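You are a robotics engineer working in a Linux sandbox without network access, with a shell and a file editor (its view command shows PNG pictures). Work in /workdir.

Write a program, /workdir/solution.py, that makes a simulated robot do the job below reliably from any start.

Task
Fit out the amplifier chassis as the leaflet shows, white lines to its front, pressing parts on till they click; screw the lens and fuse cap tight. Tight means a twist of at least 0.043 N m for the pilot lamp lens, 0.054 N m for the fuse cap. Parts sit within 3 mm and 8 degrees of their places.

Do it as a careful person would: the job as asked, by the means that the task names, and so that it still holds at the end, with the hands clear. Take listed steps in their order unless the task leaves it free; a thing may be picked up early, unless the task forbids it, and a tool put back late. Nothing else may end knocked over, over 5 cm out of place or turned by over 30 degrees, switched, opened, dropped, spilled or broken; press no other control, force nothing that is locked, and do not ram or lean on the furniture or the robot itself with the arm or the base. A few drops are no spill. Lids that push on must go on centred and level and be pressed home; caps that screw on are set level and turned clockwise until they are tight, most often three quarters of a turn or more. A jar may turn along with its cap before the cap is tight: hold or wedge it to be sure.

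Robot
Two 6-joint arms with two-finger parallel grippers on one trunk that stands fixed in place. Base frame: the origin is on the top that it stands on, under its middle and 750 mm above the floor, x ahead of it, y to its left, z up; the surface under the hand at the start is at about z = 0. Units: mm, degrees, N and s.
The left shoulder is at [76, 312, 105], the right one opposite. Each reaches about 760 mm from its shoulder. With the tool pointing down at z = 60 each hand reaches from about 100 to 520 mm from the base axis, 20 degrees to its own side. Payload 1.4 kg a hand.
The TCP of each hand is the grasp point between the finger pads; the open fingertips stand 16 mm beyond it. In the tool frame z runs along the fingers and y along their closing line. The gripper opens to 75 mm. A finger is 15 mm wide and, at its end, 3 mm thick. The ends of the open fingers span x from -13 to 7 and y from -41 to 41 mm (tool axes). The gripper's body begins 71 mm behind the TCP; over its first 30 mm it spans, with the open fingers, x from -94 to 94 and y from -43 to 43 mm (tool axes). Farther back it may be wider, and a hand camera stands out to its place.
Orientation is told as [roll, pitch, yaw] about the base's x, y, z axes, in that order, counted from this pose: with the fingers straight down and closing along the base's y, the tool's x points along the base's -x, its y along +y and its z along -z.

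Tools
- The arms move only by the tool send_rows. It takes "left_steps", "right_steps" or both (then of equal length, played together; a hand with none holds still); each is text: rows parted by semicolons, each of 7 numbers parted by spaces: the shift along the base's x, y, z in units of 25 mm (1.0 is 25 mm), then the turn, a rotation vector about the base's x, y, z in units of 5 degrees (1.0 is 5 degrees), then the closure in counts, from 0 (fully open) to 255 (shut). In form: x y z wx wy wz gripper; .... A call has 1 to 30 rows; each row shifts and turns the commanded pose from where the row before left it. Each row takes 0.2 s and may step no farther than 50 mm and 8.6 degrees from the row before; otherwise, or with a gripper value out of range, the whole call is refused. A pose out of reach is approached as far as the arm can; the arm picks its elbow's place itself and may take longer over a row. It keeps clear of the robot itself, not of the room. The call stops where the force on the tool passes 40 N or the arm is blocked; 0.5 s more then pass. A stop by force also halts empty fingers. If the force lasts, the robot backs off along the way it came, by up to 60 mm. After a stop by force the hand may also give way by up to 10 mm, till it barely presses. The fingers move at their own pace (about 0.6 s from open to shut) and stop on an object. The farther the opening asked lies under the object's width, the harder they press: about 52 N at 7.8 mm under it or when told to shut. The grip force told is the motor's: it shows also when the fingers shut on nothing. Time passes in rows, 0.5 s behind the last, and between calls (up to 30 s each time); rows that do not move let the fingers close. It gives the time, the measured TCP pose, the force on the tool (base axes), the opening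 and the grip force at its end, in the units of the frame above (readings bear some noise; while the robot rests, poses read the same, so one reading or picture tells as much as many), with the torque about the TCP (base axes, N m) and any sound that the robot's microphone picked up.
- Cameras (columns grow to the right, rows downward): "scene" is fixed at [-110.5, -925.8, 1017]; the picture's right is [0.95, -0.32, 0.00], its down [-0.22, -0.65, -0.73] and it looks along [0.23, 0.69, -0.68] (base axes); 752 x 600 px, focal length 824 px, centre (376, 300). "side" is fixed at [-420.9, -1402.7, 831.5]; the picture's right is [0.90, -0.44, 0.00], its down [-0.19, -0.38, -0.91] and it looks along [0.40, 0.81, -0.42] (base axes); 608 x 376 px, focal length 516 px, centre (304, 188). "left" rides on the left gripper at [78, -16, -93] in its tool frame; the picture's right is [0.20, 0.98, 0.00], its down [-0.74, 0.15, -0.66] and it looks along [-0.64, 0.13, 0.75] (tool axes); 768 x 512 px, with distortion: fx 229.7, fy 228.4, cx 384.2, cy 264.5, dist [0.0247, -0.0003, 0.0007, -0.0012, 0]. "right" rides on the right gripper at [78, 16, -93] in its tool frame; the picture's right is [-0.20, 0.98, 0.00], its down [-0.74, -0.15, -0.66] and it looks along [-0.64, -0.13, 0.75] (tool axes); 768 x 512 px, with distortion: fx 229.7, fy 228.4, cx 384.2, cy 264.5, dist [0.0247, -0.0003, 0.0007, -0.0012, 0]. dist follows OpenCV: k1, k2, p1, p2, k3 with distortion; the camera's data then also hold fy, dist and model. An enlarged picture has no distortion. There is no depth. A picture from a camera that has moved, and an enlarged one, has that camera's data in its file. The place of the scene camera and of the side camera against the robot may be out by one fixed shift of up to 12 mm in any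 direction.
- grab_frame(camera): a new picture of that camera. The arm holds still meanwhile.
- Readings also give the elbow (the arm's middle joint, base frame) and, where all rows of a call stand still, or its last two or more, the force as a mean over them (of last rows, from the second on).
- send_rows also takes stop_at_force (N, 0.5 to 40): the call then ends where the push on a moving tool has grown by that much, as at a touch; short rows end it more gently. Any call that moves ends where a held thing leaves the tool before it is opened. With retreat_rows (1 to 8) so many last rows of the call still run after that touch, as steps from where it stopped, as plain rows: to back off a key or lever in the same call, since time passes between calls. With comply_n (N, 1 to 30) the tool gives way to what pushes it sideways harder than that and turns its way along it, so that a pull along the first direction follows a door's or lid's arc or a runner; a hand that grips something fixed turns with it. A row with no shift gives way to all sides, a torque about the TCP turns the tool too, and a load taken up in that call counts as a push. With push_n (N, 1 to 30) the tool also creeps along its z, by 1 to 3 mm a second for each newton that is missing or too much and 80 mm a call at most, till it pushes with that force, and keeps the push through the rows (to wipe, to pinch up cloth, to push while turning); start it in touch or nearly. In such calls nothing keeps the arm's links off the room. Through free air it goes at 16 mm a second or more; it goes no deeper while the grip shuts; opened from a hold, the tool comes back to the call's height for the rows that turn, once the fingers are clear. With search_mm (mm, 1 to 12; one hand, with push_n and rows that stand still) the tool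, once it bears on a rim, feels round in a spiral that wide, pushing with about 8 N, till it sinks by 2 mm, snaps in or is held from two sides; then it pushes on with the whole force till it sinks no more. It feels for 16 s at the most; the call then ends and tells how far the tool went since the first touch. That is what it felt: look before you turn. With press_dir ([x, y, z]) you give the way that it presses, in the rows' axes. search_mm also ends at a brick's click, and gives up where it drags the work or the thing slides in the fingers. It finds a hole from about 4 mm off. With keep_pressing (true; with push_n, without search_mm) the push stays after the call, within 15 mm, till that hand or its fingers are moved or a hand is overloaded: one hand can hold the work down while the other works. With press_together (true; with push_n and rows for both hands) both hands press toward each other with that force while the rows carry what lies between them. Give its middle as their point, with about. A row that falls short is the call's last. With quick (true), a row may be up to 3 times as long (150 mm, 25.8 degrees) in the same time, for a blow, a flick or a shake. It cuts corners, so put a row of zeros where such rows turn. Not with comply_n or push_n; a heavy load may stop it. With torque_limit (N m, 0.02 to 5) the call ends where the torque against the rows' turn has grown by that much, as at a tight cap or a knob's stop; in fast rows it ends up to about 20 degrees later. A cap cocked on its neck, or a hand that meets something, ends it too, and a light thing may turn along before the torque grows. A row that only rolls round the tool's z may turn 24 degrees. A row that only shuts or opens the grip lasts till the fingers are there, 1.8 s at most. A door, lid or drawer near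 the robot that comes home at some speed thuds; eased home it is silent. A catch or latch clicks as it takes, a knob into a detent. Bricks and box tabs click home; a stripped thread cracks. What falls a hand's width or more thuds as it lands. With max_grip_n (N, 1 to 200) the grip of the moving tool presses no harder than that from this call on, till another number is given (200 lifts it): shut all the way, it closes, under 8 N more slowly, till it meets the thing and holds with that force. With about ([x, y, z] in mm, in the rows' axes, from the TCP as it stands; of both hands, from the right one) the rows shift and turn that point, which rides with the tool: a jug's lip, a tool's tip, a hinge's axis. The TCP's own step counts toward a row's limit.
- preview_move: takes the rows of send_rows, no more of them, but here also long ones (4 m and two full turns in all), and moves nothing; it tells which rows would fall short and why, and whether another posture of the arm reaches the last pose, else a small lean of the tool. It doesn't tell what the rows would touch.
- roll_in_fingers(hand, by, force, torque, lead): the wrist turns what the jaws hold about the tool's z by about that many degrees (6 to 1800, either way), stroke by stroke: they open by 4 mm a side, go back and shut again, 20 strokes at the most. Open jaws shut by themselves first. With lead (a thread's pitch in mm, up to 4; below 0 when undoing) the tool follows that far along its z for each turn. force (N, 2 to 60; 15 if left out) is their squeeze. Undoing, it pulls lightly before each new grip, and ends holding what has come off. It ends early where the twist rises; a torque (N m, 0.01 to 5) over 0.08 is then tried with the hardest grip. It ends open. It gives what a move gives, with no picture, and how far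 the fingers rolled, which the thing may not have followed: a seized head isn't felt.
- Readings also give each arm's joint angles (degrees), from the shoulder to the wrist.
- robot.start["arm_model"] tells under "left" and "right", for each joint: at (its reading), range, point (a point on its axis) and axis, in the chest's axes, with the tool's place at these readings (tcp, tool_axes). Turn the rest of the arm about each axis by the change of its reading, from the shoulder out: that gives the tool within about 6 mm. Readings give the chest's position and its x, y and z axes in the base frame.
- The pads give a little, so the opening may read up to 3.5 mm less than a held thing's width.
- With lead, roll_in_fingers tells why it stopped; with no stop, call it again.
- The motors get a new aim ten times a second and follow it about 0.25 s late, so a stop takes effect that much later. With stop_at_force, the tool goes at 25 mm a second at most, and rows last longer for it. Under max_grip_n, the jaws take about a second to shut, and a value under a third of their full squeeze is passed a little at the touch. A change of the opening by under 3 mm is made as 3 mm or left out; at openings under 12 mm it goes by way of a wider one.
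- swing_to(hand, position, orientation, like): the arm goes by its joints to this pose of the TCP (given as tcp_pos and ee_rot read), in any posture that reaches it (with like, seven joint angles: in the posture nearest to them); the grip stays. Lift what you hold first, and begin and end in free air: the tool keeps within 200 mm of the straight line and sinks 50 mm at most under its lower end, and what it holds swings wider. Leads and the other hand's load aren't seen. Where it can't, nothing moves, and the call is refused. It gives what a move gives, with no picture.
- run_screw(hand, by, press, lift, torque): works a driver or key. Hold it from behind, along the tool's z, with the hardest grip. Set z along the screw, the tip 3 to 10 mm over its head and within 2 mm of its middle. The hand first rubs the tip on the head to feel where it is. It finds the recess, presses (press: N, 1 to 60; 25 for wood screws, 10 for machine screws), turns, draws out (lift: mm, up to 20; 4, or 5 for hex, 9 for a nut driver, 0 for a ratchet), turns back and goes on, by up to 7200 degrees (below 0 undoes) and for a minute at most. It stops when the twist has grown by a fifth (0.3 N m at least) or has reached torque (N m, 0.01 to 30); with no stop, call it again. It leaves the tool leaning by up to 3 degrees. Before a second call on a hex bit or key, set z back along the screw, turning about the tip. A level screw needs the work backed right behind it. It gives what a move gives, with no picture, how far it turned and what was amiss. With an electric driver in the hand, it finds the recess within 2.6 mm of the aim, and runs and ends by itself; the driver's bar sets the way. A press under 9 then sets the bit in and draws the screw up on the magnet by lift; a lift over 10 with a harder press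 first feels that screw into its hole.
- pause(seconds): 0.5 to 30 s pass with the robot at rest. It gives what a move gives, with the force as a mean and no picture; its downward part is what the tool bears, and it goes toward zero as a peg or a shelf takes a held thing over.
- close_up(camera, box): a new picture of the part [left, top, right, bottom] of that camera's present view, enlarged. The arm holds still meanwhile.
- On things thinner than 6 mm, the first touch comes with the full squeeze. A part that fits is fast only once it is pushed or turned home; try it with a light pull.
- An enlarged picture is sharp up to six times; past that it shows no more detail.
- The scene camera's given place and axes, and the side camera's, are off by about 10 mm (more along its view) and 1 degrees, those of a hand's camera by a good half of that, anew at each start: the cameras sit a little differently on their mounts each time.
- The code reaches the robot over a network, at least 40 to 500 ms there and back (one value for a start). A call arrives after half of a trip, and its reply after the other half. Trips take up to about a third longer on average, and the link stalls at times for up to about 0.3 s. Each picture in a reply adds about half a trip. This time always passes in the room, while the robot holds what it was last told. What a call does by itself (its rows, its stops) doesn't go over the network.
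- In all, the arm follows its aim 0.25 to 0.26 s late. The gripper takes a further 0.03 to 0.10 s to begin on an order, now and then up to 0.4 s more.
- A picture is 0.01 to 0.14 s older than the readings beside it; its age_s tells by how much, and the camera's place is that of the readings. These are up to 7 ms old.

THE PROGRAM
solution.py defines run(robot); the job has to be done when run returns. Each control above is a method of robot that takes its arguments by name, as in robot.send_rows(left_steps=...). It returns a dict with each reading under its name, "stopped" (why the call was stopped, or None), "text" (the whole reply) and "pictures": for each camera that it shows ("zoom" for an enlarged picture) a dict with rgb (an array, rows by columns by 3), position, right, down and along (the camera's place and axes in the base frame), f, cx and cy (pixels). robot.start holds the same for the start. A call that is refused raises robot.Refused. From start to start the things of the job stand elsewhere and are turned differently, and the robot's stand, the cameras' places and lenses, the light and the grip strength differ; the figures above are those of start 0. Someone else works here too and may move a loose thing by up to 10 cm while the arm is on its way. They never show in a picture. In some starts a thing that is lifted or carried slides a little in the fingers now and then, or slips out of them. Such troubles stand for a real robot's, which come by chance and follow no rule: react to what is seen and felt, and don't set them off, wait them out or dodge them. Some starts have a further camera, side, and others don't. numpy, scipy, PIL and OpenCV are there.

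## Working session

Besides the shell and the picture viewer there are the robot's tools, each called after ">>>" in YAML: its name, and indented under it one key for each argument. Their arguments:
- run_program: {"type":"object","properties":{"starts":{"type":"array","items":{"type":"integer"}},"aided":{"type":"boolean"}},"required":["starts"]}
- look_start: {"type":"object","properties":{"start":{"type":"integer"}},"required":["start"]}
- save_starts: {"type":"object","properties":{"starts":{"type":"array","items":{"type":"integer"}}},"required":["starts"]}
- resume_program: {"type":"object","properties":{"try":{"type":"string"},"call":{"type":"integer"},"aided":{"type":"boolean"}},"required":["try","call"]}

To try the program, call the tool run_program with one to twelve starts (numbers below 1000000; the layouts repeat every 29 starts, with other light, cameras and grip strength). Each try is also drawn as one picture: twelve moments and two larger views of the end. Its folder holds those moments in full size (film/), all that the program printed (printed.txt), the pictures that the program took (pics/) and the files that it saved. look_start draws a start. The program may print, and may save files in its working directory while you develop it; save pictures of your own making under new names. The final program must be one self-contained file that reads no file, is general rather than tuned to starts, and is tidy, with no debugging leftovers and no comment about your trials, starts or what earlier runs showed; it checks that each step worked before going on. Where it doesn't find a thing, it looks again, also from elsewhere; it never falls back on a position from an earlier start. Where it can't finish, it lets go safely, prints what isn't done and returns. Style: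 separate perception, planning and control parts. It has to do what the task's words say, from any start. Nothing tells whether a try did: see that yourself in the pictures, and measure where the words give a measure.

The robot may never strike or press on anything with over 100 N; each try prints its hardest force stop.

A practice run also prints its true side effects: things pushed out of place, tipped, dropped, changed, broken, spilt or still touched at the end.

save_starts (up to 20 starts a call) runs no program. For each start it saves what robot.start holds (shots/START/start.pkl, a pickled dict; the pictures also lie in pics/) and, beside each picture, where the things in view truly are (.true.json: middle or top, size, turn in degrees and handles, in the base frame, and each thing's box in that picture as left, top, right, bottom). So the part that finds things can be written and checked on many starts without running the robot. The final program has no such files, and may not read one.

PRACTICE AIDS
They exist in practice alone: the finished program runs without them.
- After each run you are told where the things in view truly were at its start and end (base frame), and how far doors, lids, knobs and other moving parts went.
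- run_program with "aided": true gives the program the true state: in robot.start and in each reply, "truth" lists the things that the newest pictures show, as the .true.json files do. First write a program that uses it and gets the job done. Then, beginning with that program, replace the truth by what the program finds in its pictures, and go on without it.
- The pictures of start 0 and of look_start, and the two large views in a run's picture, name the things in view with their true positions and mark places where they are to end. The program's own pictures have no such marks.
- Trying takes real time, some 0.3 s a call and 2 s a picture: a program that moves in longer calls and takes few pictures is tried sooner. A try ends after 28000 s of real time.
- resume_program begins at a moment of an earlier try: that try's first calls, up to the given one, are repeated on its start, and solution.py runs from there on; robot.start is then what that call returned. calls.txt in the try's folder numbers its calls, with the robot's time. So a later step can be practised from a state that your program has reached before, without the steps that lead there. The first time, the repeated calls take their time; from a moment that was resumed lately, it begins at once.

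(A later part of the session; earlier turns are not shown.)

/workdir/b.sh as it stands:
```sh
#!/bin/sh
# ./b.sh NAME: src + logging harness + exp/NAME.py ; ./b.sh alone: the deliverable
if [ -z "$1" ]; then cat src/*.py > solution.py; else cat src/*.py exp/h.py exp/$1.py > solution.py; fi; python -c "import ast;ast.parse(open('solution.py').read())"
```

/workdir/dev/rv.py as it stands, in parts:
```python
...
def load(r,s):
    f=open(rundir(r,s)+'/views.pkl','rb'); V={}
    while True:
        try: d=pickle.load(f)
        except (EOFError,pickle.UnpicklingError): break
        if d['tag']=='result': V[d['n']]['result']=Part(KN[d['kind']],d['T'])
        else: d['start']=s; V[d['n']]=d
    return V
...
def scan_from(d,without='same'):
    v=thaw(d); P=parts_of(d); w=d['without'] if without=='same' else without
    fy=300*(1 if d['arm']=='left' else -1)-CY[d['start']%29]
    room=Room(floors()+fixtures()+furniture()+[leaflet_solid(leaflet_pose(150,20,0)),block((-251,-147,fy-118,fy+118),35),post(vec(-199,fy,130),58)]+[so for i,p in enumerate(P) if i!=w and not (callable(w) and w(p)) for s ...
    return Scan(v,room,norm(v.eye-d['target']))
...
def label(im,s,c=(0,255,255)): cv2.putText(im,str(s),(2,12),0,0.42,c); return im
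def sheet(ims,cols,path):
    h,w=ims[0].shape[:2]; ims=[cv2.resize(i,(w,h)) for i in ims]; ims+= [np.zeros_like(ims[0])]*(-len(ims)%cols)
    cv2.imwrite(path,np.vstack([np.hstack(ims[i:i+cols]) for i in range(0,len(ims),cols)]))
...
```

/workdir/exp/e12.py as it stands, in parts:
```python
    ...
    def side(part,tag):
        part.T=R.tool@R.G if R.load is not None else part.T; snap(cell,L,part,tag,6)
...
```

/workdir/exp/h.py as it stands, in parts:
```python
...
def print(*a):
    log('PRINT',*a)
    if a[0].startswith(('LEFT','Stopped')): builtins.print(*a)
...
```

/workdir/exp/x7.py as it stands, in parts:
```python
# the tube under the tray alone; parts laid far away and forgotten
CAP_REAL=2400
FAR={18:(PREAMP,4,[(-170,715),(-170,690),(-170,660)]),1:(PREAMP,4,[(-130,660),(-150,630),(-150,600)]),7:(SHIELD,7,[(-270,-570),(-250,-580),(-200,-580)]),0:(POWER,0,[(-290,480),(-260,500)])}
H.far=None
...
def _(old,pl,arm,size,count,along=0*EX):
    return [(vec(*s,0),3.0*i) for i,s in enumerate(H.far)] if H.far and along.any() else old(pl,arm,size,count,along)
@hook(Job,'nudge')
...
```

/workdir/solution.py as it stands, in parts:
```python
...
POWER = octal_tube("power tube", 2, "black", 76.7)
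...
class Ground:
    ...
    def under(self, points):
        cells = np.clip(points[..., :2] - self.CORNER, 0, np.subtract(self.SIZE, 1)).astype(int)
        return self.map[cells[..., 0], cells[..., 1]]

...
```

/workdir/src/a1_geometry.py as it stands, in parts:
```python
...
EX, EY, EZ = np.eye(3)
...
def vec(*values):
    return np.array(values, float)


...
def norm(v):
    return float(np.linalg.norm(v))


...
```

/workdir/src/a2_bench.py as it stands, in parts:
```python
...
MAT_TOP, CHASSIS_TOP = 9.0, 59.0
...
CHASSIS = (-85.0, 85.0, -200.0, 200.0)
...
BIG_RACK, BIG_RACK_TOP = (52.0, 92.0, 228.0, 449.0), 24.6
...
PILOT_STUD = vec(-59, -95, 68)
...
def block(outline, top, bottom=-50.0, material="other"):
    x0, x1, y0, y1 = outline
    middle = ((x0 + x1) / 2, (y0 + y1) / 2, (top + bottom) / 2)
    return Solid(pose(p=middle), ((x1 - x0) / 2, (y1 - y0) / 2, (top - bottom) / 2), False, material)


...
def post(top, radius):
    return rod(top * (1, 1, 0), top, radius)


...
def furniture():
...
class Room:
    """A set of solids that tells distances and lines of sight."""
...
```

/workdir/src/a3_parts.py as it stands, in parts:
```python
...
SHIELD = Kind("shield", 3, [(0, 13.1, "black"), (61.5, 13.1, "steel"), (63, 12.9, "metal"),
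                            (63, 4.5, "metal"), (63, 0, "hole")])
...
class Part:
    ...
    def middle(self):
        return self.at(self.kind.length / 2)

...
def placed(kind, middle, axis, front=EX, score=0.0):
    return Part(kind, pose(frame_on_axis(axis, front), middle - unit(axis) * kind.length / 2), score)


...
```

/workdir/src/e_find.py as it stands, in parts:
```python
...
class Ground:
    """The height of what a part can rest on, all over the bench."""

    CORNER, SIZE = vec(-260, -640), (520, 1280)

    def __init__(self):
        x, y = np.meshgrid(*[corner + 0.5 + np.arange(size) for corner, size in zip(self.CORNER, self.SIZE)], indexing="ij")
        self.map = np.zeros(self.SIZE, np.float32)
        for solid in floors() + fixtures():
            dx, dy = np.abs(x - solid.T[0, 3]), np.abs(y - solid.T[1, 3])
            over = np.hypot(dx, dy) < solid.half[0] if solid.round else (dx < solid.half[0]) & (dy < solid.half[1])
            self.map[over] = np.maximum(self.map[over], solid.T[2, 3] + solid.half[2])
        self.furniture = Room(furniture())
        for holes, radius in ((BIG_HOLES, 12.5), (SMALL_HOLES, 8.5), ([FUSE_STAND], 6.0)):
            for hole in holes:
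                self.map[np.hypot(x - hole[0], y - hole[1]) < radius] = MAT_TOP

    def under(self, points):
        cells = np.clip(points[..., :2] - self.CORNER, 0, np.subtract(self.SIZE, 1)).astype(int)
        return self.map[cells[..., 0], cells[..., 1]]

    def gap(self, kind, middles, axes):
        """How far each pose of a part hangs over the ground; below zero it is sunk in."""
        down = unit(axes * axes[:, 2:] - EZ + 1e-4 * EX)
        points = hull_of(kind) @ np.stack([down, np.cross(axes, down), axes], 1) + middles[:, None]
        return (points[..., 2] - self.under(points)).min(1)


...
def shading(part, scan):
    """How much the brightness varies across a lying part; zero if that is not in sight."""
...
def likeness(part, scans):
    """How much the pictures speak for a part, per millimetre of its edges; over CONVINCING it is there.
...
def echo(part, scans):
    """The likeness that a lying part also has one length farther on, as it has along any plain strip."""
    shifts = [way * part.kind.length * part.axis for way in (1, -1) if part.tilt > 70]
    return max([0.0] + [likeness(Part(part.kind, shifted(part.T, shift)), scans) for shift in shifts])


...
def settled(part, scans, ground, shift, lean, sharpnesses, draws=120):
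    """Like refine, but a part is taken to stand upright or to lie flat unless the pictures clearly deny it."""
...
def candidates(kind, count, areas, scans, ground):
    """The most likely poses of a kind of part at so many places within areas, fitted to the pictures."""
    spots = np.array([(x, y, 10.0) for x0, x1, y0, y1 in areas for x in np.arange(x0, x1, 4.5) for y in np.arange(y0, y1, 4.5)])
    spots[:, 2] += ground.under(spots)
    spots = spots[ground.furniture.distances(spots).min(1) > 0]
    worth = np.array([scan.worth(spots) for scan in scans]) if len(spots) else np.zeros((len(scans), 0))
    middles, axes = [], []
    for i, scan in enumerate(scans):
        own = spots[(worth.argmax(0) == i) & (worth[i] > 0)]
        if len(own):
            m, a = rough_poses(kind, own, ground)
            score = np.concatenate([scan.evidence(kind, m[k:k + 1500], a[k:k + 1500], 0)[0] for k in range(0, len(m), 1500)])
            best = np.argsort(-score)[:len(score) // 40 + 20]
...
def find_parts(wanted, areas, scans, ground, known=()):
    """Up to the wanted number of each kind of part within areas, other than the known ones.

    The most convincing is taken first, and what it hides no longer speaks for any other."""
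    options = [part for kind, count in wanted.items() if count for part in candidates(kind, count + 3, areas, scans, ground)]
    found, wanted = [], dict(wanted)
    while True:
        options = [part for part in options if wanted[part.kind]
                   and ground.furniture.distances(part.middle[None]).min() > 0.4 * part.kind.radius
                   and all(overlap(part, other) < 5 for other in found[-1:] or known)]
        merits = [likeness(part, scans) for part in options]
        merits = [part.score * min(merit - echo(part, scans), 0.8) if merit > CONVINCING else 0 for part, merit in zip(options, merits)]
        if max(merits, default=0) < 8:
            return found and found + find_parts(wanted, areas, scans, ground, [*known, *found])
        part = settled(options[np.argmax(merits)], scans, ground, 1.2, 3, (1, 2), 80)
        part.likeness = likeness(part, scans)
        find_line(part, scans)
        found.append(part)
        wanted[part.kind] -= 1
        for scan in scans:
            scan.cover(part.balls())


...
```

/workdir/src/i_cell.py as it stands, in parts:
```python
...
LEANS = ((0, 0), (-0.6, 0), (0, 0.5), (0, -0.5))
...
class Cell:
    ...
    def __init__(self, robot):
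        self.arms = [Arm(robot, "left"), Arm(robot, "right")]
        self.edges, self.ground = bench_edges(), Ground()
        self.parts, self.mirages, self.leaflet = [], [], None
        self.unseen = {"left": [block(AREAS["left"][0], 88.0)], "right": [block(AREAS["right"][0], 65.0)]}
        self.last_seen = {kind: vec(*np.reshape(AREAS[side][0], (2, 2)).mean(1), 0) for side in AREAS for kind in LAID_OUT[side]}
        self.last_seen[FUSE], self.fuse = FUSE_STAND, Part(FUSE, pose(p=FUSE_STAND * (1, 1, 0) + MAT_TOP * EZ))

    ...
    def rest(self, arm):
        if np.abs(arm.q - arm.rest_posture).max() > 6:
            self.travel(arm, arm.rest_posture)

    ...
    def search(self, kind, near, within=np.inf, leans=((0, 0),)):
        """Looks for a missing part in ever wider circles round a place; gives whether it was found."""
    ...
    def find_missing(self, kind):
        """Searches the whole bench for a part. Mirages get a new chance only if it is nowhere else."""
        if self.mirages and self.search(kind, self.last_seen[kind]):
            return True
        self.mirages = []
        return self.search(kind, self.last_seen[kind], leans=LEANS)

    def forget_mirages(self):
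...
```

```bash
cd /workdir; python dev/pl.py 041 616 186 300; cat src/a2_bench.py
```

```text
232 232
122R@191(205,-289,252) 125R@194(199,-274,252) 129R@198(296,-271,250) 132R@202(198,-382,253) 136R@206(197,-172,253) 139R@213(307,-388,252) 143R@218(106,-425,248) 146R@222(30,-430,211) 149R@226(-64,-429,184) 153R@230(294,-167,251) 156R@236(93,-172,246) 159R@240(38,-134,196) 163R@243(47,-125,196) 166R@250(405,-272,242) 169R@254(400,-362,201) 173R@259(301,-365,174) 176R@262(206,-500,246) 179R@267(404,-387,243) 182R@271(309,-496,244) 186R@274(319,-562,204) 189R@278(225,-564,176) 192R@284(396,-167,239) 195R@288(200,-62,301) 199R@292(285,-17,309) 202R@296(196,-21,282)


# ======================================================================================
# The workplace. All places are in the bench frame: its origin is on the table under the
# middle of the chassis, x points to the chassis's back, y to its left and z up. Where the
# bench stands against the robot is found anew at each start.
# ======================================================================================

MAT_TOP, CHASSIS_TOP = 9.0, 59.0
DESK = (-345.0, 330.0, -630.0, 750.0)
MAT = (-125.0, 92.0, -456.0, 456.0)
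CHASSIS = (-85.0, 85.0, -200.0, 200.0)
STRIP = (-83.4, -37.6, -197.0, 197.0)
BIG_RACK, BIG_RACK_TOP = (52.0, 92.0, 228.0, 449.0), 24.6
SMALL_RACK, SMALL_RACK_TOP = (-4.8, 27.2, 232.0, 372.0), 21.2
BIG_HOLES = [vec(72.1, 251.0 + 58.0 * i, BIG_RACK_TOP) for i in range(4)]
SMALL_HOLES = [vec(11.2, 252.0 + 50.0 * i, SMALL_RACK_TOP) for i in range(3)]
FUSE_STAND = vec(-42.0, 247.0, 21.0)
OCTAL_SOCKETS = [vec(51, 140, 73), vec(51, 78, 73), vec(51, 16, 73), vec(-5, -4, 73)]
NOVAL_SOCKETS = [vec(-3, 165, 67.2), vec(-3, 113, 67.2), vec(-3, 61, 67.2)]
SHAFTS = [vec(-59, 165 - 48 * i, 72) for i in range(5)]
PILOT_STUD = vec(-59, -95, 68)
FUSE_HOLDER = vec(-59, -160, 79)
LEAFLET_GUESS = vec(150, 20, 0)
LEAFLET_PICTURES = [[(-57.5, 22), (-57.5, 80), (-194.5, 80), (-194.5, 22)], [(87.5, 46), (71, 80), (-38, 57), (-22, 19)],
                    [(196.5, 40), (183.5, 67), (105.5, 50), (116.5, 22)]]


class Solid:
    """A box or, if round, a cylinder along its z; T is the pose of its middle."""

    def __init__(self, T, half, round=False, material="other"):
        self.T, self.half, self.round, self.material = T, vec(*half), round, material


def block(outline, top, bottom=-50.0, material="other"):
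    x0, x1, y0, y1 = outline
    middle = ((x0 + x1) / 2, (y0 + y1) / 2, (top + bottom) / 2)
    return Solid(pose(p=middle), ((x1 - x0) / 2, (y1 - y0) / 2, (top - bottom) / 2), False, material)


def rod(a, b, radius):
    return Solid(pose(frame_on_axis(b - a), (a + b) / 2), (radius, radius, norm(b - a) / 2), True)


def post(top, radius):
    return rod(top * (1, 1, 0), top, radius)


def floors():
    """The table, and the board with the mat on it."""
    return [block((-900, 900, -1200, 1200), 0.0, material="table"), block(MAT, MAT_TOP, material="mat"),
            block(np.add(MAT, (-3, 3, -3, 3)), MAT_TOP - 1.5, material="wood")]


def fixtures():
    solids = [block(CHASSIS, CHASSIS_TOP, material="steel"), block(STRIP, CHASSIS_TOP + 0.3, material="strip"),
              block(BIG_RACK, BIG_RACK_TOP, material="wood"), block(SMALL_RACK, SMALL_RACK_TOP, material="wood"),
              block(FUSE_STAND[[0, 0, 1, 1]] + (-12, 12, -12, 12), FUSE_STAND[2], material="wood"),
              block((14, 72, -100, -40), 110.0), block((5, 80, -192, -110), 128.0),
              post(PILOT_STUD, 6.0), post(FUSE_HOLDER, 6.7)]
    solids += [post(p, 16.3) for p in OCTAL_SOCKETS] + [post(p, 10.6) for p in NOVAL_SOCKETS]
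    return solids + [post(p, 3.2) for p in SHAFTS]


def fixture_balls():
    """Balls (x, y, z, radius) that cover the round fixtures and the racks' holes, which could be taken for parts."""
    posts = [solid for solid in fixtures() if solid.round]
    holes = [(*hole, 13.0) for hole in BIG_HOLES] + [(*hole, 9.0) for hole in SMALL_HOLES]
    return np.array(holes + [(*s.T[:2, 3], z, s.half[0] + 1) for s in posts for z in np.linspace(CHASSIS_TOP + 3, 2 * s.half[2], 3)])


def leaflet_pose(x, y, turn):
    """The leaflet leans back behind the chassis; its origin is the middle of its lower edge."""
    return pose(rot(EZ * turn) @ rot(EY * 20), (x, y, 0))


def leaflet_solid(T=None):
    """The room that the leaflet takes up at a pose or, as long as that is not known, anywhere that it may stand."""
    if T is None:
        return Solid(leaflet_pose(105, 20, 0) @ pose(p=(70, 0, 150)), (70, 240, 170))
    return Solid(T @ pose(p=(30, 0, 150)), (37, 217, 167))


def furniture():
    return [block((188, 330, 374, 491), 90.0), block((141, 190, 395, 475), 39.5, 35.5),  # label printer, its tray
            block((205, 330, 268, 348), 120.0),  # stapler
            block((56, 122, 529, 720), 28.0), block((118, 330, 529, 720), 52.0), block((66, 106, 540, 720), 33.0),  # scale
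            block((-74, 40, 544, 700), 80.0),  # carton
            block((100, 215, -402, -227), 42.0), block((215, 330, -402, -227), 70.0),  # calculator
            block((126.5, 330, -700, -455.5), 42.5),  # desk tray
            block((DESK[1], 500, -900, 900), 900.0), block((-900, 500, DESK[3], 900), 900.0)]  # walls


class Room:
    """A set of solids that tells distances and lines of sight."""

    def __init__(self, solids):
        self.solids = list(solids)
        self.into = np.array([inv(s.T) for s in self.solids])
        self.R = self.into[:, :3, :3].transpose(2, 1, 0).reshape(3, -1)
        self.p = self.into[:, :3, 3].T
        self.half = np.array([s.half for s in self.solids]).T
        self.round = np.array([s.round for s in self.solids])

    def _local(self, points):
        return (points @ self.R).reshape(len(points), *self.p.shape) + self.p

    @staticmethod
    def _distance(local, half, round):
        """Signed distances of points, given in their solids' own axes along the second dimension."""
        c = np.abs(local)
        x = np.where(round, np.hypot(c[:, 0], c[:, 1]), c[:, 0]) - half[0]
        y = np.where(round, x, c[:, 1] - half[1])
        z = c[:, 2] - half[2]
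        outside = np.maximum(x, 0) ** 2 + np.maximum(y, 0) ** 2 * ~round + np.maximum(z, 0) ** 2
        return np.sqrt(outside) + np.minimum(np.maximum(np.maximum(x, y), z), 0)

    def distances(self, points):
        """The signed distance of each point (rows) from each solid (columns)."""
        return self._distance(self._local(points), self.half, self.round)

    def least_distance(self, poses, groups, enough):
        """For each pose of a body made of groups of balls, its distance from the room, if less than enough."""
        middles = groups[..., :3].mean(1)
        sizes = (np.linalg.norm(groups[..., :3] - middles[:, None], axis=-1) + groups[..., 3]).max(1)
        least = np.full(len(poses), float(enough))
        for first in range(0, len(poses), 200):
            T = poses[first:first + 200]
            rough = self.distances((middles @ T[:, :3, :3].transpose(0, 2, 1) + T[:, None, :3, 3]).reshape(-1, 3))
            n, group, solid = np.nonzero(rough.reshape(len(T), len(groups), -1) < sizes[:, None] + enough)
            into = self.into[solid] @ T[n]
            local = into[:, :3, :3] @ groups[group, :, :3].transpose(0, 2, 1) + into[:, :3, 3:]
            fine = self._distance(local, self.half[:, solid, None], self.round[solid, None]) - groups[group, :, 3]
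            np.minimum.at(least, first + n, fine.min(1))
        return least

    def _entries(self, starts, ways, shrink):
        """Where along each way (rows) it enters each solid (columns), taken as a box; infinite if it does not."""
        a = self._local(starts).astype(np.float32)
        d = (ways @ self.R).reshape(len(ways), 3, -1).astype(np.float32) + 1e-9
        half = np.maximum(self.half - shrink, 0.1).astype(np.float32)
        half[:2] *= np.where(self.round, 0.9, 1.0)
        t0, t1 = (-half - a) / d, (half - a) / d
        enter, leave = np.minimum(t0, t1).max(1), np.maximum(t0, t1).min(1)
        return np.where((enter < leave) & (leave > 0), enter, np.inf)

    def hides(self, eye, points):
        """Whether a solid stands between the eye and each point."""
        return self._entries(points, eye - points, 1.0).min(1) < 1

    def cast(self, start, ways):
        """Which solid each ray from a point meets first, and how far along its way."""
        entries = np.concatenate([self._entries(start[None], ways[i:i + 2000], 0.0) for i in range(0, len(ways), 2000)])
        return entries.argmin(1), entries.min(1)
```

```bash
cd /workdir; python dev/pl.py 041 616 186 640 | tr ' ' '\n' | awk -F'[(,]' '$2<120 && $3<-330'; python dev/pl.py 041 616 m 143 146 149 176 ; cat dev/rv.py; grep -n "Ground\|CORNER" src/*.py | head -20
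```

```text
232
232
143R@218(106,-425,248)
146R@222(30,-430,211)
149R@226(-64,-429,184)
205R@302(96,-500,250)
209R@307(-19,-388,254)
238R@353(-13,-499,252)
391R@596(83,-392,224)
407R@618(-28,-391,219)
410R@622(16,-427,210)
413R@625(-76,-427,185)
exec(open('/workdir/dev/lib.py').read())
KN={k.name:k for k in KINDS}
def rundir(r,s): return f'/workdir/runs/{r:03d}_start{s}'
@functools.lru_cache(maxsize=2)
def load(r,s):
    f=open(rundir(r,s)+'/views.pkl','rb'); V={}
    while True:
        try: d=pickle.load(f)
        except (EOFError,pickle.UnpicklingError): break
        if d['tag']=='result': V[d['n']]['result']=Part(KN[d['kind']],d['T'])
        else: d['start']=s; V[d['n']]=d
    return V
def parts_of(d):
    P=[]
    for n,T,l,f in d['parts']:
        p=Part(KN[n],T); p.line_seen,p.fitted=l,f; P.append(p)
    return P
def scan_from(d,without='same'):
    v=thaw(d); P=parts_of(d); w=d['without'] if without=='same' else without
    fy=300*(1 if d['arm']=='left' else -1)-CY[d['start']%29]
    room=Room(floors()+fixtures()+furniture()+[leaflet_solid(leaflet_pose(150,20,0)),block((-251,-147,fy-118,fy+118),35),post(vec(-199,fy,130),58)]+[so for i,p in enumerate(P) if i!=w and not (callable(w) and w(p)) for so in p.solids()])
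    return Scan(v,room,norm(v.eye-d['target']))
def truths(d): return [dict(t,p=vec(*t['centre'])-(259.0,CY[d['start']%29],0)) for t in d['truth'] if 'centre' in t]
def label(im,s,c=(0,255,255)): cv2.putText(im,str(s),(2,12),0,0.42,c); return im
def sheet(ims,cols,path):
    h,w=ims[0].shape[:2]; ims=[cv2.resize(i,(w,h)) for i in ims]; ims+= [np.zeros_like(ims[0])]*(-len(ims)%cols)
    cv2.imwrite(path,np.vstack([np.hstack(ims[i:i+cols]) for i in range(0,len(ims),cols)]))
R27=[147,148,149,152,153,155,156,157,159,163,164,165]
src/e_find.py:13:class Ground:
src/e_find.py:16:    CORNER, SIZE = vec(-260, -640), (520, 1280)
src/e_find.py:19:        x, y = np.meshgrid(*[corner + 0.5 + np.arange(size) for corner, size in zip(self.CORNER, self.SIZE)], indexing="ij")
src/e_find.py:31:        cells = np.clip(points[..., :2] - self.CORNER, 0, np.subtract(self.SIZE, 1)).astype(int)
src/i_cell.py:31:        self.edges, self.ground = bench_edges(), Ground()
```

View /workdir/v/pl.png

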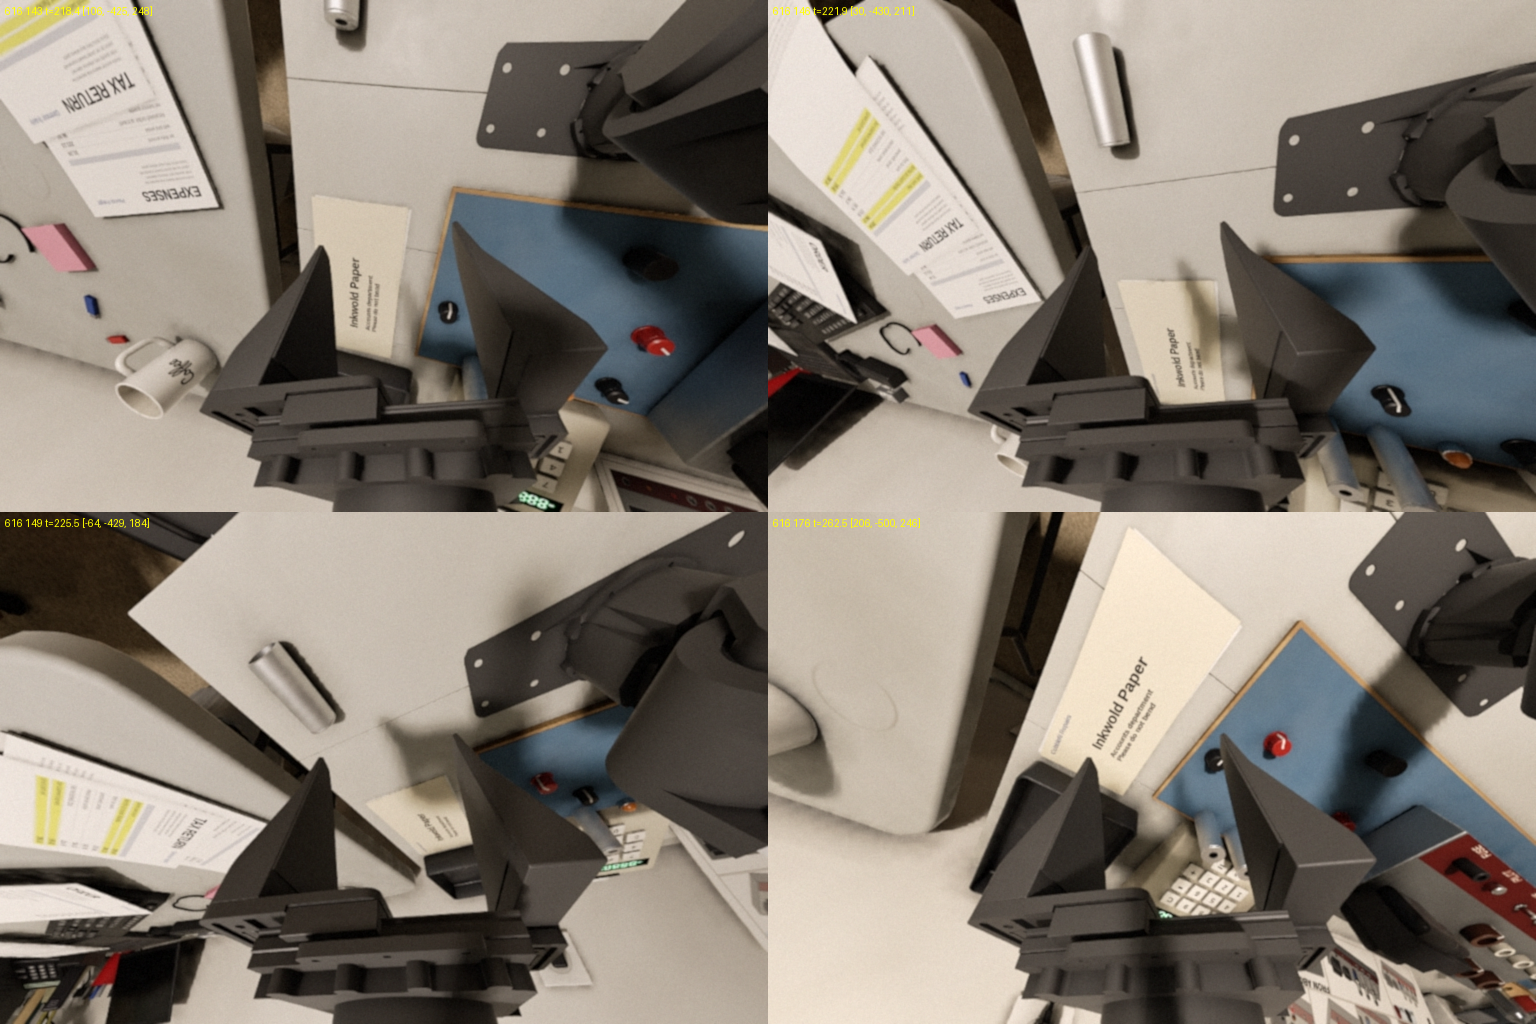

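```bash
cd /workdir; cat src/d_scan.py; cat > dev/t130.py <<'E'
exec(open('/workdir/dev/rv.py').read())
V=load(41,616)
true=placed(SHIELD,vec(-269,-571,12),EX,EZ)
ims=[]
for n,d in V.items():
    if d['tag']!='scan' or norm(d['target'][:2]-true.middle[:2])>150 or d['call']<100: continue
    sc=scan_from(d); g=Ground()
    out=[]
    for ax in (EX,-EX):
        p=settled(placed(SHIELD,true.middle,ax,EZ),[sc],g,3,4,(0,1),80)
        out.append((p.middle.round(1),round(p.tilt),round(p.score),round(likeness(p,[sc]),2),round(shading(p,sc),2),round(echo(p,[sc]),2)))
    print(n,d['call'],d['target'],d['placed'],out)
    ims.append(label(cv2.imdecode(d['jpg'],1),n))
sheet(ims,2,'v/t.png')
E
python dev/t130.py
```

```text
# ======================================================================================
# Perception: how well a part in a given pose explains a picture
# ======================================================================================

# Mean and spread of warmth (log red/blue), greenness and log brightness; then the share of
# places where what lies behind or round it shows instead.
COLOURS = {
    "mat": ((-0.33, 0.04, 4.3), (0.09, 0.04, 0.7), 0), "table": ((0.16, 0.03, 4.8), (0.11, 0.04, 0.65), 0),
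    "wood": ((0.62, 0.08, 4.4), (0.2, 0.05, 0.7), 0), "strip": ((0.9, -0.4, 3.8), (0.3, 0.15, 0.6), 0),
    "steel": ((0.05, 0.02, 4.6), (0.13, 0.04, 0.65), 0.3), "metal": ((0.1, 0.02, 4.9), (0.12, 0.04, 0.5), 0.1),
    "black": ((0.12, 0.02, 3.4), (0.11, 0.05, 0.4), 0.03), "hole": ((0.0, 0.02, 3.1), (0.2, 0.05, 0.5), 0.2),
    "anode": ((0.06, 0.02, 4.3), (0.11, 0.04, 0.4), 0.05), "mica": ((0.12, 0.02, 4.8), (0.13, 0.04, 0.45), 0.2),
    "mirror": ((0.1, 0.02, 4.3), (0.25, 0.05, 0.7), 0.4), "pins": ((0.1, 0.02, 4.2), (0.15, 0.05, 0.6), 0.4),
    "red": ((1.25, -0.55, 3.9), (0.3, 0.16, 0.5), 0.02), "blue": ((-1.05, -0.2, 4.1), (0.3, 0.1, 0.55), 0.02),
    "amber": ((1.35, 0.08, 4.3), (0.35, 0.12, 0.5), 0.02), "cream": ((0.27, 0.04, 4.9), (0.12, 0.04, 0.5), 0.05),
    "glass": ((0.08, 0.02, 4.6), (0.15, 0.04, 0.5), 0.4)}
MATERIALS = list(COLOURS)


class Probes:
    """Points on a kind of part, in axes that turn with the viewer: x toward it, z along the part.

    Patches tell the colour that is to be expected, edges a line along their tangent. Their weights,
    area and length as seen, are tabled by the angle between the part's axis and the viewer."""

    STEP = 5.0

    def __init__(self, kind):
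        self.heights = np.array([0.0] + [h + 1e-3 * i for i, (h, _, _) in enumerate(kind.outline)])
        self.radii = np.array([0.0] + [r for _, r, _ in kind.outline])
        angles = np.radians(np.arange(0, 181, self.STEP))
        self.ways = np.column_stack([np.sin(angles), 0 * angles, np.cos(angles)])
        patches, edges = [], []
        corners = [(0.0, 0.0, None)] + kind.outline
        for (h0, r0, _), (h1, r1, material) in zip(corners[:-1], corners[1:]):
            length = math.hypot(h1 - h0, r1 - r0)
            count = math.ceil(length / 7)
            for t in (np.arange(count) + 0.5) / count:
                h, r = h0 + t * (h1 - h0), r0 + t * (r1 - r0)
                for u in map(level, range(18, 360, 36)):
                    normal = (u * (h1 - h0) - EZ * (r1 - r0)) / length
                    patches.append((r * u + h * EZ, normal, 0.63 * r * length / count, MATERIALS.index(material)))
            edges += self._sides(h0, r0, h1, r1, 1.0, {"pins": (1, 0.5, 0), "glass": ()}.get(material, (1,)))
            if r1 > 0 and material not in ("pins", "glass") and length > 1.5:
                edges += self._rim(h1, r1, 1.0)
        if kind.glass:
            low, high, r = kind.glass
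            edges += self._sides(low, r, high, r, 0.6, (1,)) + self._rim(low, r, 0.4)
        points, normals, areas, materials = map(np.array, zip(*patches))
        weights = np.maximum(self.ways @ normals.T, 0) * areas * self._visible(points)
        used = weights.max(0) > 1
        self.patches, self.patch_weights, self.materials = self._padded(points[used]), weights[:, used].astype(np.float32), materials[used]
        points, tangents, lengths = map(np.array, zip(*edges))
        weights = np.sqrt(1.0001 - (self.ways @ tangents.T) ** 2) * lengths * self._visible(points)
        self.edges, self.edge_weights, self.tangents = self._padded(points), weights.astype(np.float32), tangents.astype(np.float32)

    @staticmethod
    def _padded(points):
        return np.column_stack([points, np.ones(len(points))]).astype(np.float32)

    @staticmethod
    def _rim(h, r, strength):
        count = 8 if r < 7 else 14
        return [(r * u + h * EZ, cross(EZ, u), strength * 2 * math.pi * r / count) for u in map(level, np.arange(count) * 360 / count)]

    @staticmethod
    def _sides(h0, r0, h1, r1, strength, shares):
        if h1 - h0 < 2 or r0 - r1 > h1 - h0:
            return []
        count = math.ceil((h1 - h0) / 6)
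        outs = {(math.sqrt(1 - s * s), sign * s, 0) for s in shares for sign in (1, -1)}
        return [((r0 + t * (r1 - r0)) * vec(*u) + (h0 + t * (h1 - h0)) * EZ, unit((r1 - r0) * vec(*u) + (h1 - h0) * EZ), strength * (h1 - h0) / count)
                for t in (np.arange(count) + 0.5) / count for u in sorted(outs)]

    def _visible(self, points):
        steps = np.geomspace(0.6, 90, 50)[:, None, None]
        seen = []
        for way in self.ways:
            p = points + steps * way
            seen.append(np.all(np.hypot(p[..., 0], p[..., 1]) > np.interp(p[..., 2], self.heights, self.radii, -1, -1) - 0.3, 0))
        return np.array(seen)


probes_of = functools.lru_cache(maxsize=None)(Probes)


def thin_edges(view):
    """One pixel wide edges, as the cosine and sine of twice their direction, fading where they are weak."""
    smooth = np.log(view.blurred(1.1) + 14.0)
    gx, gy = (cv2.Sobel(smooth, -1, dx, 1 - dx, scale=0.125) for dx in (1, 0))
    mean = np.full((1, 3), 1 / 3, np.float32)
    a, b = cv2.transform(gy * gy - gx * gx, mean), cv2.transform(-2 * gx * gy, mean)
    power = np.hypot(a, b) + 1e-9
    nx, ny = cv2.polarToCart(None, cv2.phase(-a, -b) / 2)
    x, y = np.meshgrid(np.arange(view.width, dtype=np.float32), np.arange(view.height, dtype=np.float32))
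    beside = np.maximum(*[cv2.remap(power, x + s * nx, y + s * ny, cv2.INTER_LINEAR) for s in (1, -1)])
    strength = (power > beside) * np.clip(np.log(power / 0.012 ** 2) / 3.2, 0, 1) / power
    return a * strength, b * strength


class Scan:
    """A picture made ready for finding parts at about a distance, against the room that is known."""

    CELL = 4
    BLURS = (2.4, 1.0, 0.4)

    def __init__(self, view, room, distance):
        self.view, self.scale = view, view.f[0] / distance
        self.size = (view.width // self.CELL, view.height // self.CELL)
        grid = (np.stack(np.meshgrid(*map(np.arange, self.size)), -1).reshape(-1, 2) + 0.5) * self.CELL
        solid, depth = (a.reshape(self.size[::-1]) for a in room.cast(view.eye, view.rays(grid)))
        self.behind = np.array([MATERIALS.index(s.material) if s.material in COLOURS else -1 for s in room.solids])[solid]
        self.depth = depth.astype(np.float32)
        self.free = np.pad(np.ones(np.subtract(self.size[::-1], 2), np.float32), 1)
        self.cover(view.hand, 0.8)
        self.colour_maps = self._colour_maps()
        self.edge_maps = self._edge_maps()

    def cover(self, balls, spare=0.0):
        """Leaves out what these balls (x, y, z, radius) hide."""
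        view = self.view
        c = apply(inv(view.T), balls[:, :3])
        for centre, ahead, radius in zip(view.pixels_of(c), c, balls[:, 3]):
            if ahead[2] > 0.5 * norm(ahead) > radius:
                size = (radius + spare) * view.f[0] * norm(ahead) / ahead[2] ** 2
                cv2.circle(self.free, tuple(int(v) for v in centre / self.CELL), round(size / self.CELL), 0, -1)

    def _colour_maps(self):
        """For each material, how much better it explains each place than the room behind does."""
        r, g, b = np.log(cv2.resize(self.view.rgb, self.size, interpolation=cv2.INTER_AREA).astype(np.float32) + 8).transpose(2, 0, 1)
        colour = np.stack([r - b, g - (r + b) / 2, (r + g + b) / 3], -1)
        mat = (self.behind == 0) & (self.free > 0) & (colour[..., 0] < -0.12)
        if mat.sum() > 500:
            colour[..., :2] -= np.clip(np.median(colour[mat], 0) - COLOURS["mat"][0], -0.12, 0.12)[:2]
        odds = np.array([(1 + np.sum(((colour - np.float32(mean)) / np.float32(spread)) ** 2, -1) / 5) ** -4 / np.prod(spread)
                         for mean, spread, _ in COLOURS.values()])
        room = np.take_along_axis(odds, np.maximum(self.behind, 0)[None], 0)[0]
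        room = np.where(self.behind < 0, 0.5 * odds[MATERIALS.index("table")] + 0.3 * odds[MATERIALS.index("black")] + 6, room) + 0.5
        shares = np.float32([share for _, _, share in COLOURS.values()])[:, None, None]
        return (np.clip(np.log((1 - shares) * (odds + 0.5) / room + shares), -2.5, 2.5) * self.free).astype(np.float32).reshape(-1, self.size[0])

    def _edge_maps(self):
        free = cv2.resize(self.free, (self.view.width, self.view.height))
        a, b = thin_edges(self.view)
        thin, maps = cv2.merge([a * free, b * free]), []
        for blur in self.BLURS:
            sigma = max(0.9, blur * self.scale)
            shrink = 2 ** int(min(2, math.log2(max(1, sigma / 1.2))))
            small = cv2.resize(thin, None, fx=1 / shrink, fy=1 / shrink, interpolation=cv2.INTER_AREA)
            field = cv2.GaussianBlur(small, (0, 0), sigma / shrink) * (2.5 * sigma)
            field /= np.maximum(1, np.hypot(field[..., :1], field[..., 1:]) ** 0.7)
            maps.append((shrink, field))
        return maps

    def _look(self, points, frames, slack=6.0):
        """The pixels of probes, their own directions, and whether nothing known hides them by more than slack."""
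        c = points @ frames
        n = c[..., :2] / np.maximum(c[..., 2:], 5)
        pixels = n * np.float32(self.view.f) + np.float32(self.view.centre)
        cells = np.clip(pixels / self.CELL - 0.5, 0, np.float32(self.size) - 1)
        reach = c[..., 2] * np.sqrt(1 + n[..., 0] ** 2 + n[..., 1] ** 2)
        seen = cv2.remap(self.free, cells, None, cv2.INTER_NEAREST) * (cv2.remap(self.depth, cells, None, cv2.INTER_NEAREST) > reach - slack)
        return pixels, cells, n, seen

    def worth(self, spots):
        """How well the picture shows what is round each spot; zero if it does not."""
        seen = self.whiteness(spots[:, None] + 25 * np.array([EX, -EX, EY, -EY, 0 * EX]))[1]
        return seen[:, 4] * seen.mean(1) ** 3 * unit(self.view.eye - spots)[:, 2] / np.linalg.norm(self.view.eye - spots, axis=1)

    def evidence(self, kind, middles, axes, sharpness):
        """For many poses of a part: how much the picture speaks for each, and the share of its surface
        and the length of its edges that are in sight."""
        probes, view = probes_of(kind), self.view
        toward = unit(view.eye - middles)
        row = np.rint(np.degrees(np.arccos(np.clip(np.sum(axes * toward, 1), -1, 1))) / probes.STEP).astype(int)
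        side = unit(np.cross(axes, toward + 1e-6 * EX))
        frames = np.float32(np.stack([np.cross(side, axes), side, axes, middles - axes * kind.length / 2 - view.eye], 1) @ view.T[:3, :3])
        slack = min(6.0, 0.7 * kind.radius)
        _, cells, _, seen = self._look(probes.patches, frames, slack)
        cells[..., 1] += probes.materials * self.size[1]
        weights = probes.patch_weights[row]
        colours = np.sum(cv2.remap(self.colour_maps, cells, None, cv2.INTER_LINEAR) * seen * weights, 1)
        shown = np.sum(seen * weights, 1) / weights.sum(1)
        pixels, _, n, seen = self._look(probes.edges, frames, slack)
        t = probes.tangents @ frames[:, :3]
        dx, dy = t[..., 0] - n[..., 0] * t[..., 2], t[..., 1] - n[..., 1] * t[..., 2]
        shrink, field = self.edge_maps[sharpness]
        found = cv2.remap(field, pixels / shrink - 0.5, None, cv2.INTER_LINEAR)
        along = (found[..., 0] * (dx * dx - dy * dy) + found[..., 1] * 2 * dx * dy) / (dx * dx + dy * dy + 1e-6)
        lengths = seen * probes.edge_weights[row]
        lines = np.sum((along - (0.3, 0.22, 0.15)[sharpness]) * lengths, 1)
        return lines + (0.08, 0.06, 0.03)[sharpness] * max(1.0, 9 / kind.radius) * colours, shown, lengths.sum(1)

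    def whiteness(self, points):
        """The logarithm of the weakest colour at points, and whether they are in sight."""
        local = np.float32(apply(inv(self.view.T), points.reshape(len(points), -1, 3)))
        pixels, _, _, seen = self._look(local, np.eye(3, dtype=np.float32))
        white = np.log(self.view.sample(pixels, self.view.rgb).min(-1) + 10.0)
        return white.reshape(points.shape[:-1]), seen.reshape(points.shape[:-1])
26 124 [-232.04 -480.62   18.9 ] False [(array([-268.8, -571.2,   12.7]), 90, 95, np.float64(0.44), np.float64(0.55), 0.0), (array([-269. , -570.9,   13.2]), 90, 70, np.float64(0.36), np.float64(0.54), 0.0)]
27 127 [-232.04 -480.62   18.9 ] False [(array([-269.8, -571.3,   13. ]), 90, 90, np.float64(0.48), np.float64(0.39), 0.0), (array([-270.6, -571.3,   13. ]), 90, 78, np.float64(0.49), np.float64(0.38), 0.0)]
44 178 [-170. -550.   10.] False [(array([-264.4, -577.9,   13. ]), 90, 11, 0.1, 0.0, 0.0), (array([-264. , -578.8,   13.2]), 90, 14, 0.12, 0.0, 0.0)]
45 181 [-280. -440.   10.] False [(array([-267.2, -569.6,   14.9]), 87, 40, np.float64(0.3), np.float64(0.54), 0.0), (array([-269.4, -569.9,   13.7]), 90, 45, np.float64(0.22), np.float64(0.55), 0.0)]
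54 208 [-280. -550.   10.] False [(array([-268.7, -570.6,   13.2]), 90, 44, np.float64(0.24), np.float64(0.54), 0.0), (array([-269.4, -570.6,   13.2]), 90, 33, np.float64(0.18), np.float64(0.55), 0.0)]
107 370 [-244.13 -477.4    19.76] False [(array([-267.7, -571.2,   13.3]), 90, 92, np.float64(0.43), np.float64(0.57), 0.0), (array([-267.9, -571.1,   13.1]), 90, 74, np.float64(0.42), np.float64(0.56), 0.0)]
108 373 [-244.13 -477.4    19.76] False [(array([-268.9, -571.7,   12.9]), 90, 82, np.float64(0.43), np.float64(0.37), 0.0), (array([-269.5, -571.7,   13. ]), 90, 71, np.float64(0.37), np.float64(0.39), 0.0)]
```

```bash
cd /workdir; grep -n "ground.furniture\|\.furniture\b" src/*.py dev/*.py exp/*.py | head; cat dev/ed.py; cat > dev/e131.py <<'E'
exec(open('/workdir/dev/ed.py').read())
def rep(path,a,b):
    s=open(path).read(); assert s.count(a)==1,(path,a,s.count(a)); open(path,'w').write(s.replace(a,b))
rep('src/a2_bench.py','BIG_RACK, BIG_RACK_TOP =','TRANSFORMERS = [((14.0, 72.0, -100.0, -40.0), 110.0), ((5.0, 80.0, -192.0, -110.0), 128.0)]\nBIG_RACK, BIG_RACK_TOP =')
rep('src/a2_bench.py','''              block((14, 72, -100, -40), 110.0), block((5, 80, -192, -110), 128.0),
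              post(PILOT_STUD''','''              *[block(outline, top) for outline, top in TRANSFORMERS], post(PILOT_STUD''')
rep('src/e_find.py','self.furniture = Room(furniture())','self.barred = Room(furniture() + [block(CHASSIS, CHASSIS_TOP)] + [block(outline, 900.0) for outline, _ in TRANSFORMERS])')
rep('src/e_find.py','"""The height of what a part can rest on, all over the bench."""','"""The height of what a part can rest on, all over the bench, and the room where none can come to rest."""')
rep('src/e_find.py','spots[ground.furniture.distances','spots[ground.barred.distances')
rep('src/e_find.py','and ground.furniture.distances','and ground.barred.distances')
rep('src/i_cell.py','self.parts, self.mirages, self.leaflet = [], [], None','self.parts, self.mirages, self.leaflet, self.searches = [], [], None, 0')
rep('src/i_cell.py','''        """Searches the whole bench for a part. Mirages get a new chance only if it is nowhere else."""
        if self.mirages and self.search(kind, self.last_seen[kind]):
            return True
        self.mirages = []
        return self.search(kind, self.last_seen[kind], leans=LEANS)
''','''        """Searches the whole bench for a part, each time from another side. Mirages get a new chance only if it is nowhere else."""
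        for _ in range(len(LEANS) + 1):
            lean, self.searches = LEANS[self.searches % len(LEANS)], self.searches + 1
            if self.search(kind, self.last_seen[kind], leans=[lean]):
                return True
            self.mirages = []
        return False
''')
E
python dev/e131.py; grep -n "furniture" src/*.py; grep -n "def search" -A14 src/i_cell.py | head -5
```

```text
src/e_find.py:25:        self.furniture = Room(furniture())
src/e_find.py:138:    spots = spots[ground.furniture.distances(spots).min(1) > 0]
src/e_find.py:182:                   and ground.furniture.distances(part.middle[None]).min() > 0.4 * part.kind.radius
def sub(path, old, new, count=1):
    s=open(path).read(); assert s.count(old)>=1, (path, old)
    if count==1: assert s.count(old)==1, ('many',path,old)
    open(path,'w').write(s.replace(old,new))
def between(path, a, b, new):
    s=open(path).read(); i=s.index(a); j=s.index(b,i) if b else len(s)
    open(path,'w').write(s[:i]+new+s[j:])
A1,A2,A3,B,C,D,E,F,G,H,I,J=['/workdir/src/'+n+'.py' for n in 'a1_geometry a2_bench a3_parts b_view c_register d_scan e_find f_paths g_moves h_arm i_cell j_job'.split()]
HH='/workdir/exp/h.py'
src/a2_bench.py:85:def furniture():
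src/e_find.py:25:        self.barred = Room(furniture() + [block(CHASSIS, CHASSIS_TOP)] + [block(outline, 900.0) for outline, _ in TRANSFORMERS])
src/i_cell.py:42:        solids = floors() + fixtures() + furniture() + [leaflet_solid(self.leaflet)] + arm.stand_solids()
213:    def search(self, kind, near, within=np.inf, leans=((0, 0),)):
214-        """Looks for a missing part in ever wider circles round a place; gives whether it was found."""
215-        missing = self.missing()[kind]
216-        for usual in leans:
217-            looks = [(spot, usual) for spot in [near[:2], *SEARCH_SPOTS]] + [UNDER_TRAY]
```

```bash
cd /workdir; grep -n "def seats_in_order" -A14 src/a3_parts.py; grep -n "def _spots" -A22 src/g_moves.py; grep -n "def laid_down" -A22 src/g_moves.py
```

```text
138:def seats_in_order():
139-    octal = zip(("first power socket", "second power socket", "rectifier socket", "capacitor socket"),
140-                (POWER, POWER, RECTIFIER, CAPACITOR), OCTAL_SOCKETS)
141-    knobs = (RED_KNOB, BLACK_KNOB, BLACK_KNOB, BLACK_KNOB, RED_KNOB)
142-    return ([Seat(name, kind, place, 73, [73], 61, pressed=True) for name, kind, place in octal]
143-            + [Seat(f"preamp socket {i + 1}", PREAMP, p, 67.2, [67.2], 60, pressed=True) for i, p in enumerate(NOVAL_SOCKETS)]
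144-            + [Seat(f"preamp tube {i + 1}", SHIELD, p, 116, [112, 67.2], 59.5, pressed=True) for i, p in enumerate(NOVAL_SOCKETS)]
145-            + [Seat("fuse holder", FUSE, FUSE_HOLDER, 79, [79], 59),
146-               Seat("pilot lamp", LENS, PILOT_STUD, 68, [68], 59.5, lead=1.0),
147-               Seat("fuse holder", CAP, FUSE_HOLDER, 91, [79], 70.5, lead=1.5)]
148-            + [Seat(f"shaft {i + 1}", kind, p, 72, [72], 61, pressed=True) for i, (kind, p) in enumerate(zip(knobs, SHAFTS))])
256:    def _spots(self, arm, size, count, along=0 * EX):
257-        """Free, flat places of this radius in an arm's reach, drawn out both ways along a vector.
258-
259-        The best come first, each with a cost."""
260-        spots = np.stack(np.meshgrid(np.arange(-170, 131, 15.0), np.arange(-500, 521, 15.0), [0.0]), -1).reshape(-1, 3)
261-        spots[:, 2] = self.ground.under(spots)
262-        ends = [0 * along, along, -along] if along.any() else [along]
263-        around = self.ground.under(spots[:, None] + np.array([end + (size + 4) * level(a) for end in ends for a in range(0, 360, 30)]))
264-        spots = spots[np.all(around == spots[:, 2:], 1) & np.isin(spots[:, 2], (0, MAT_TOP, CHASSIS_TOP))]
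265-        out = np.linalg.norm(spots - arm.foot, axis=1)
266-        spots = spots[(out > 150) & (out < 480)]
267-        room = self.rooms[arm]
268-        beside = np.array([s.T[2, 3] + s.half[2] for s in room.solids]) > spots[:, 2:] + 1
269-        free = np.min([np.where(beside, room.distances(spots + end + 12 * EZ), np.inf).min(1) for end in ends], 0) - size
270-        costs = 0.05 * np.maximum(35 - free, 0) + 1.2 * (spots[:, 2] == 0) + 4 * (spots[:, 2] == CHASSIS_TOP)
271-        costs += np.linalg.norm(spots - self.part.middle, axis=1) / 250 + np.linalg.norm(spots - self.seat.place, axis=1) / 400
272-        picked = []
273-        for i in np.argsort(costs)[free[np.argsort(costs)] > 9]:
274-            if len(picked) < count and all(norm(spots[i] - spot) > 40 for spot, _ in picked):
275-                picked.append((spots[i], costs[i]))
276-        return picked
277-
278-    def upright(self):
301:    def laid_down(self):
302-        """The best move that leaves the part lying in a new way, so that an arm can stand it up even if it rolls."""
303-        kind, best = self.kind, Move(np.inf)
304-        raisings = {arm: self._raisings(arm) for arm in self.rooms}
305-        for arm, angle in itertools.product(self.rooms, range(0, 360, 30)):
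306-            chosen, along = self._best_takes(arm, 12), level(angle) * (kind.length - kind.radius) / 2
307-            for spot, cost in self._spots(arm, kind.radius + ROLL / 2, 12, along) if len(chosen) else []:
308-                axis = unit(level(angle) - kind.droop * EZ)
309-                T = placed(kind, spot - self.ground.gap(kind, spot[None], axis[None])[0] * EZ, axis, EZ).T
310-                if any(pose_gap(T, was)[0] < 30 and angle_between(along, was[:3, 2]) < 25 for was in self.part.history + [self.part.T]):
311-                    continue
312-                move = self._move(arm, chosen, self._table(arm, T, chosen), T, 2.5 * MOVE + cost)
313-                if move.cost < best.cost - 2:
314-                    rolled = [shifted(T, aside * level(angle + 90)) for aside in (-ROLL, ROLL)]
315-                    move.cost += min([2 * MOVE] + [max((self._table(raiser, at, holds).min(1) + costs).min() for at in rolled)
316-                                                   for raiser, (holds, costs) in raisings.items()])
317-                    best = cheapest([best, move])
318-        return best
319-
320-    def _room_to_grip(self, T):
321-        """How well the open hand keeps clear in the clearest few of the usual holds on the part at a pose."""
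322-        tools = T @ TURNS @ self.holds.grips[:, None]
323-        found = [self.room_for_hand(arm, tools, 2 * self.kind.radius) for arm in self.rooms]
```

```bash
cd /workdir; python - <<'E'
s=open('exp/x7.py').read()
s=s.replace("CAP_REAL=2400","CAP_REAL=1500")
s=s.replace("0:(POWER,0,[(-290,480),(-260,500)])}","0:(POWER,0,[(-290,480),(-260,500)]),8:(SHIELD,7,[(-60,-510),(-40,-520)]),9:(SHIELD,7,[(-22,-120),(-24,-100)]),10:(SHIELD,7,[(-175,-190),(-170,-160),(-165,-220)])}")
s=s.replace("[(vec(*s,0),3.0*i)","[(vec(*s,pl.ground.under(vec(*s,0))),3.0*i)")
open('exp/x7.py','w').write(s)
E
./b.sh; python dev/fake.py 3 2>&1 | tail -3; cp solution.py bak/solution_v17.py; cp -r src bak/src_17; ./b.sh x7
```

```text
    reply = self.robot.grab_frame(camera=self.name)
            ^^^^^^^^^^^^^^^^^^^^^
AttributeError: 'Fake' object has no attribute 'grab_frame'
```

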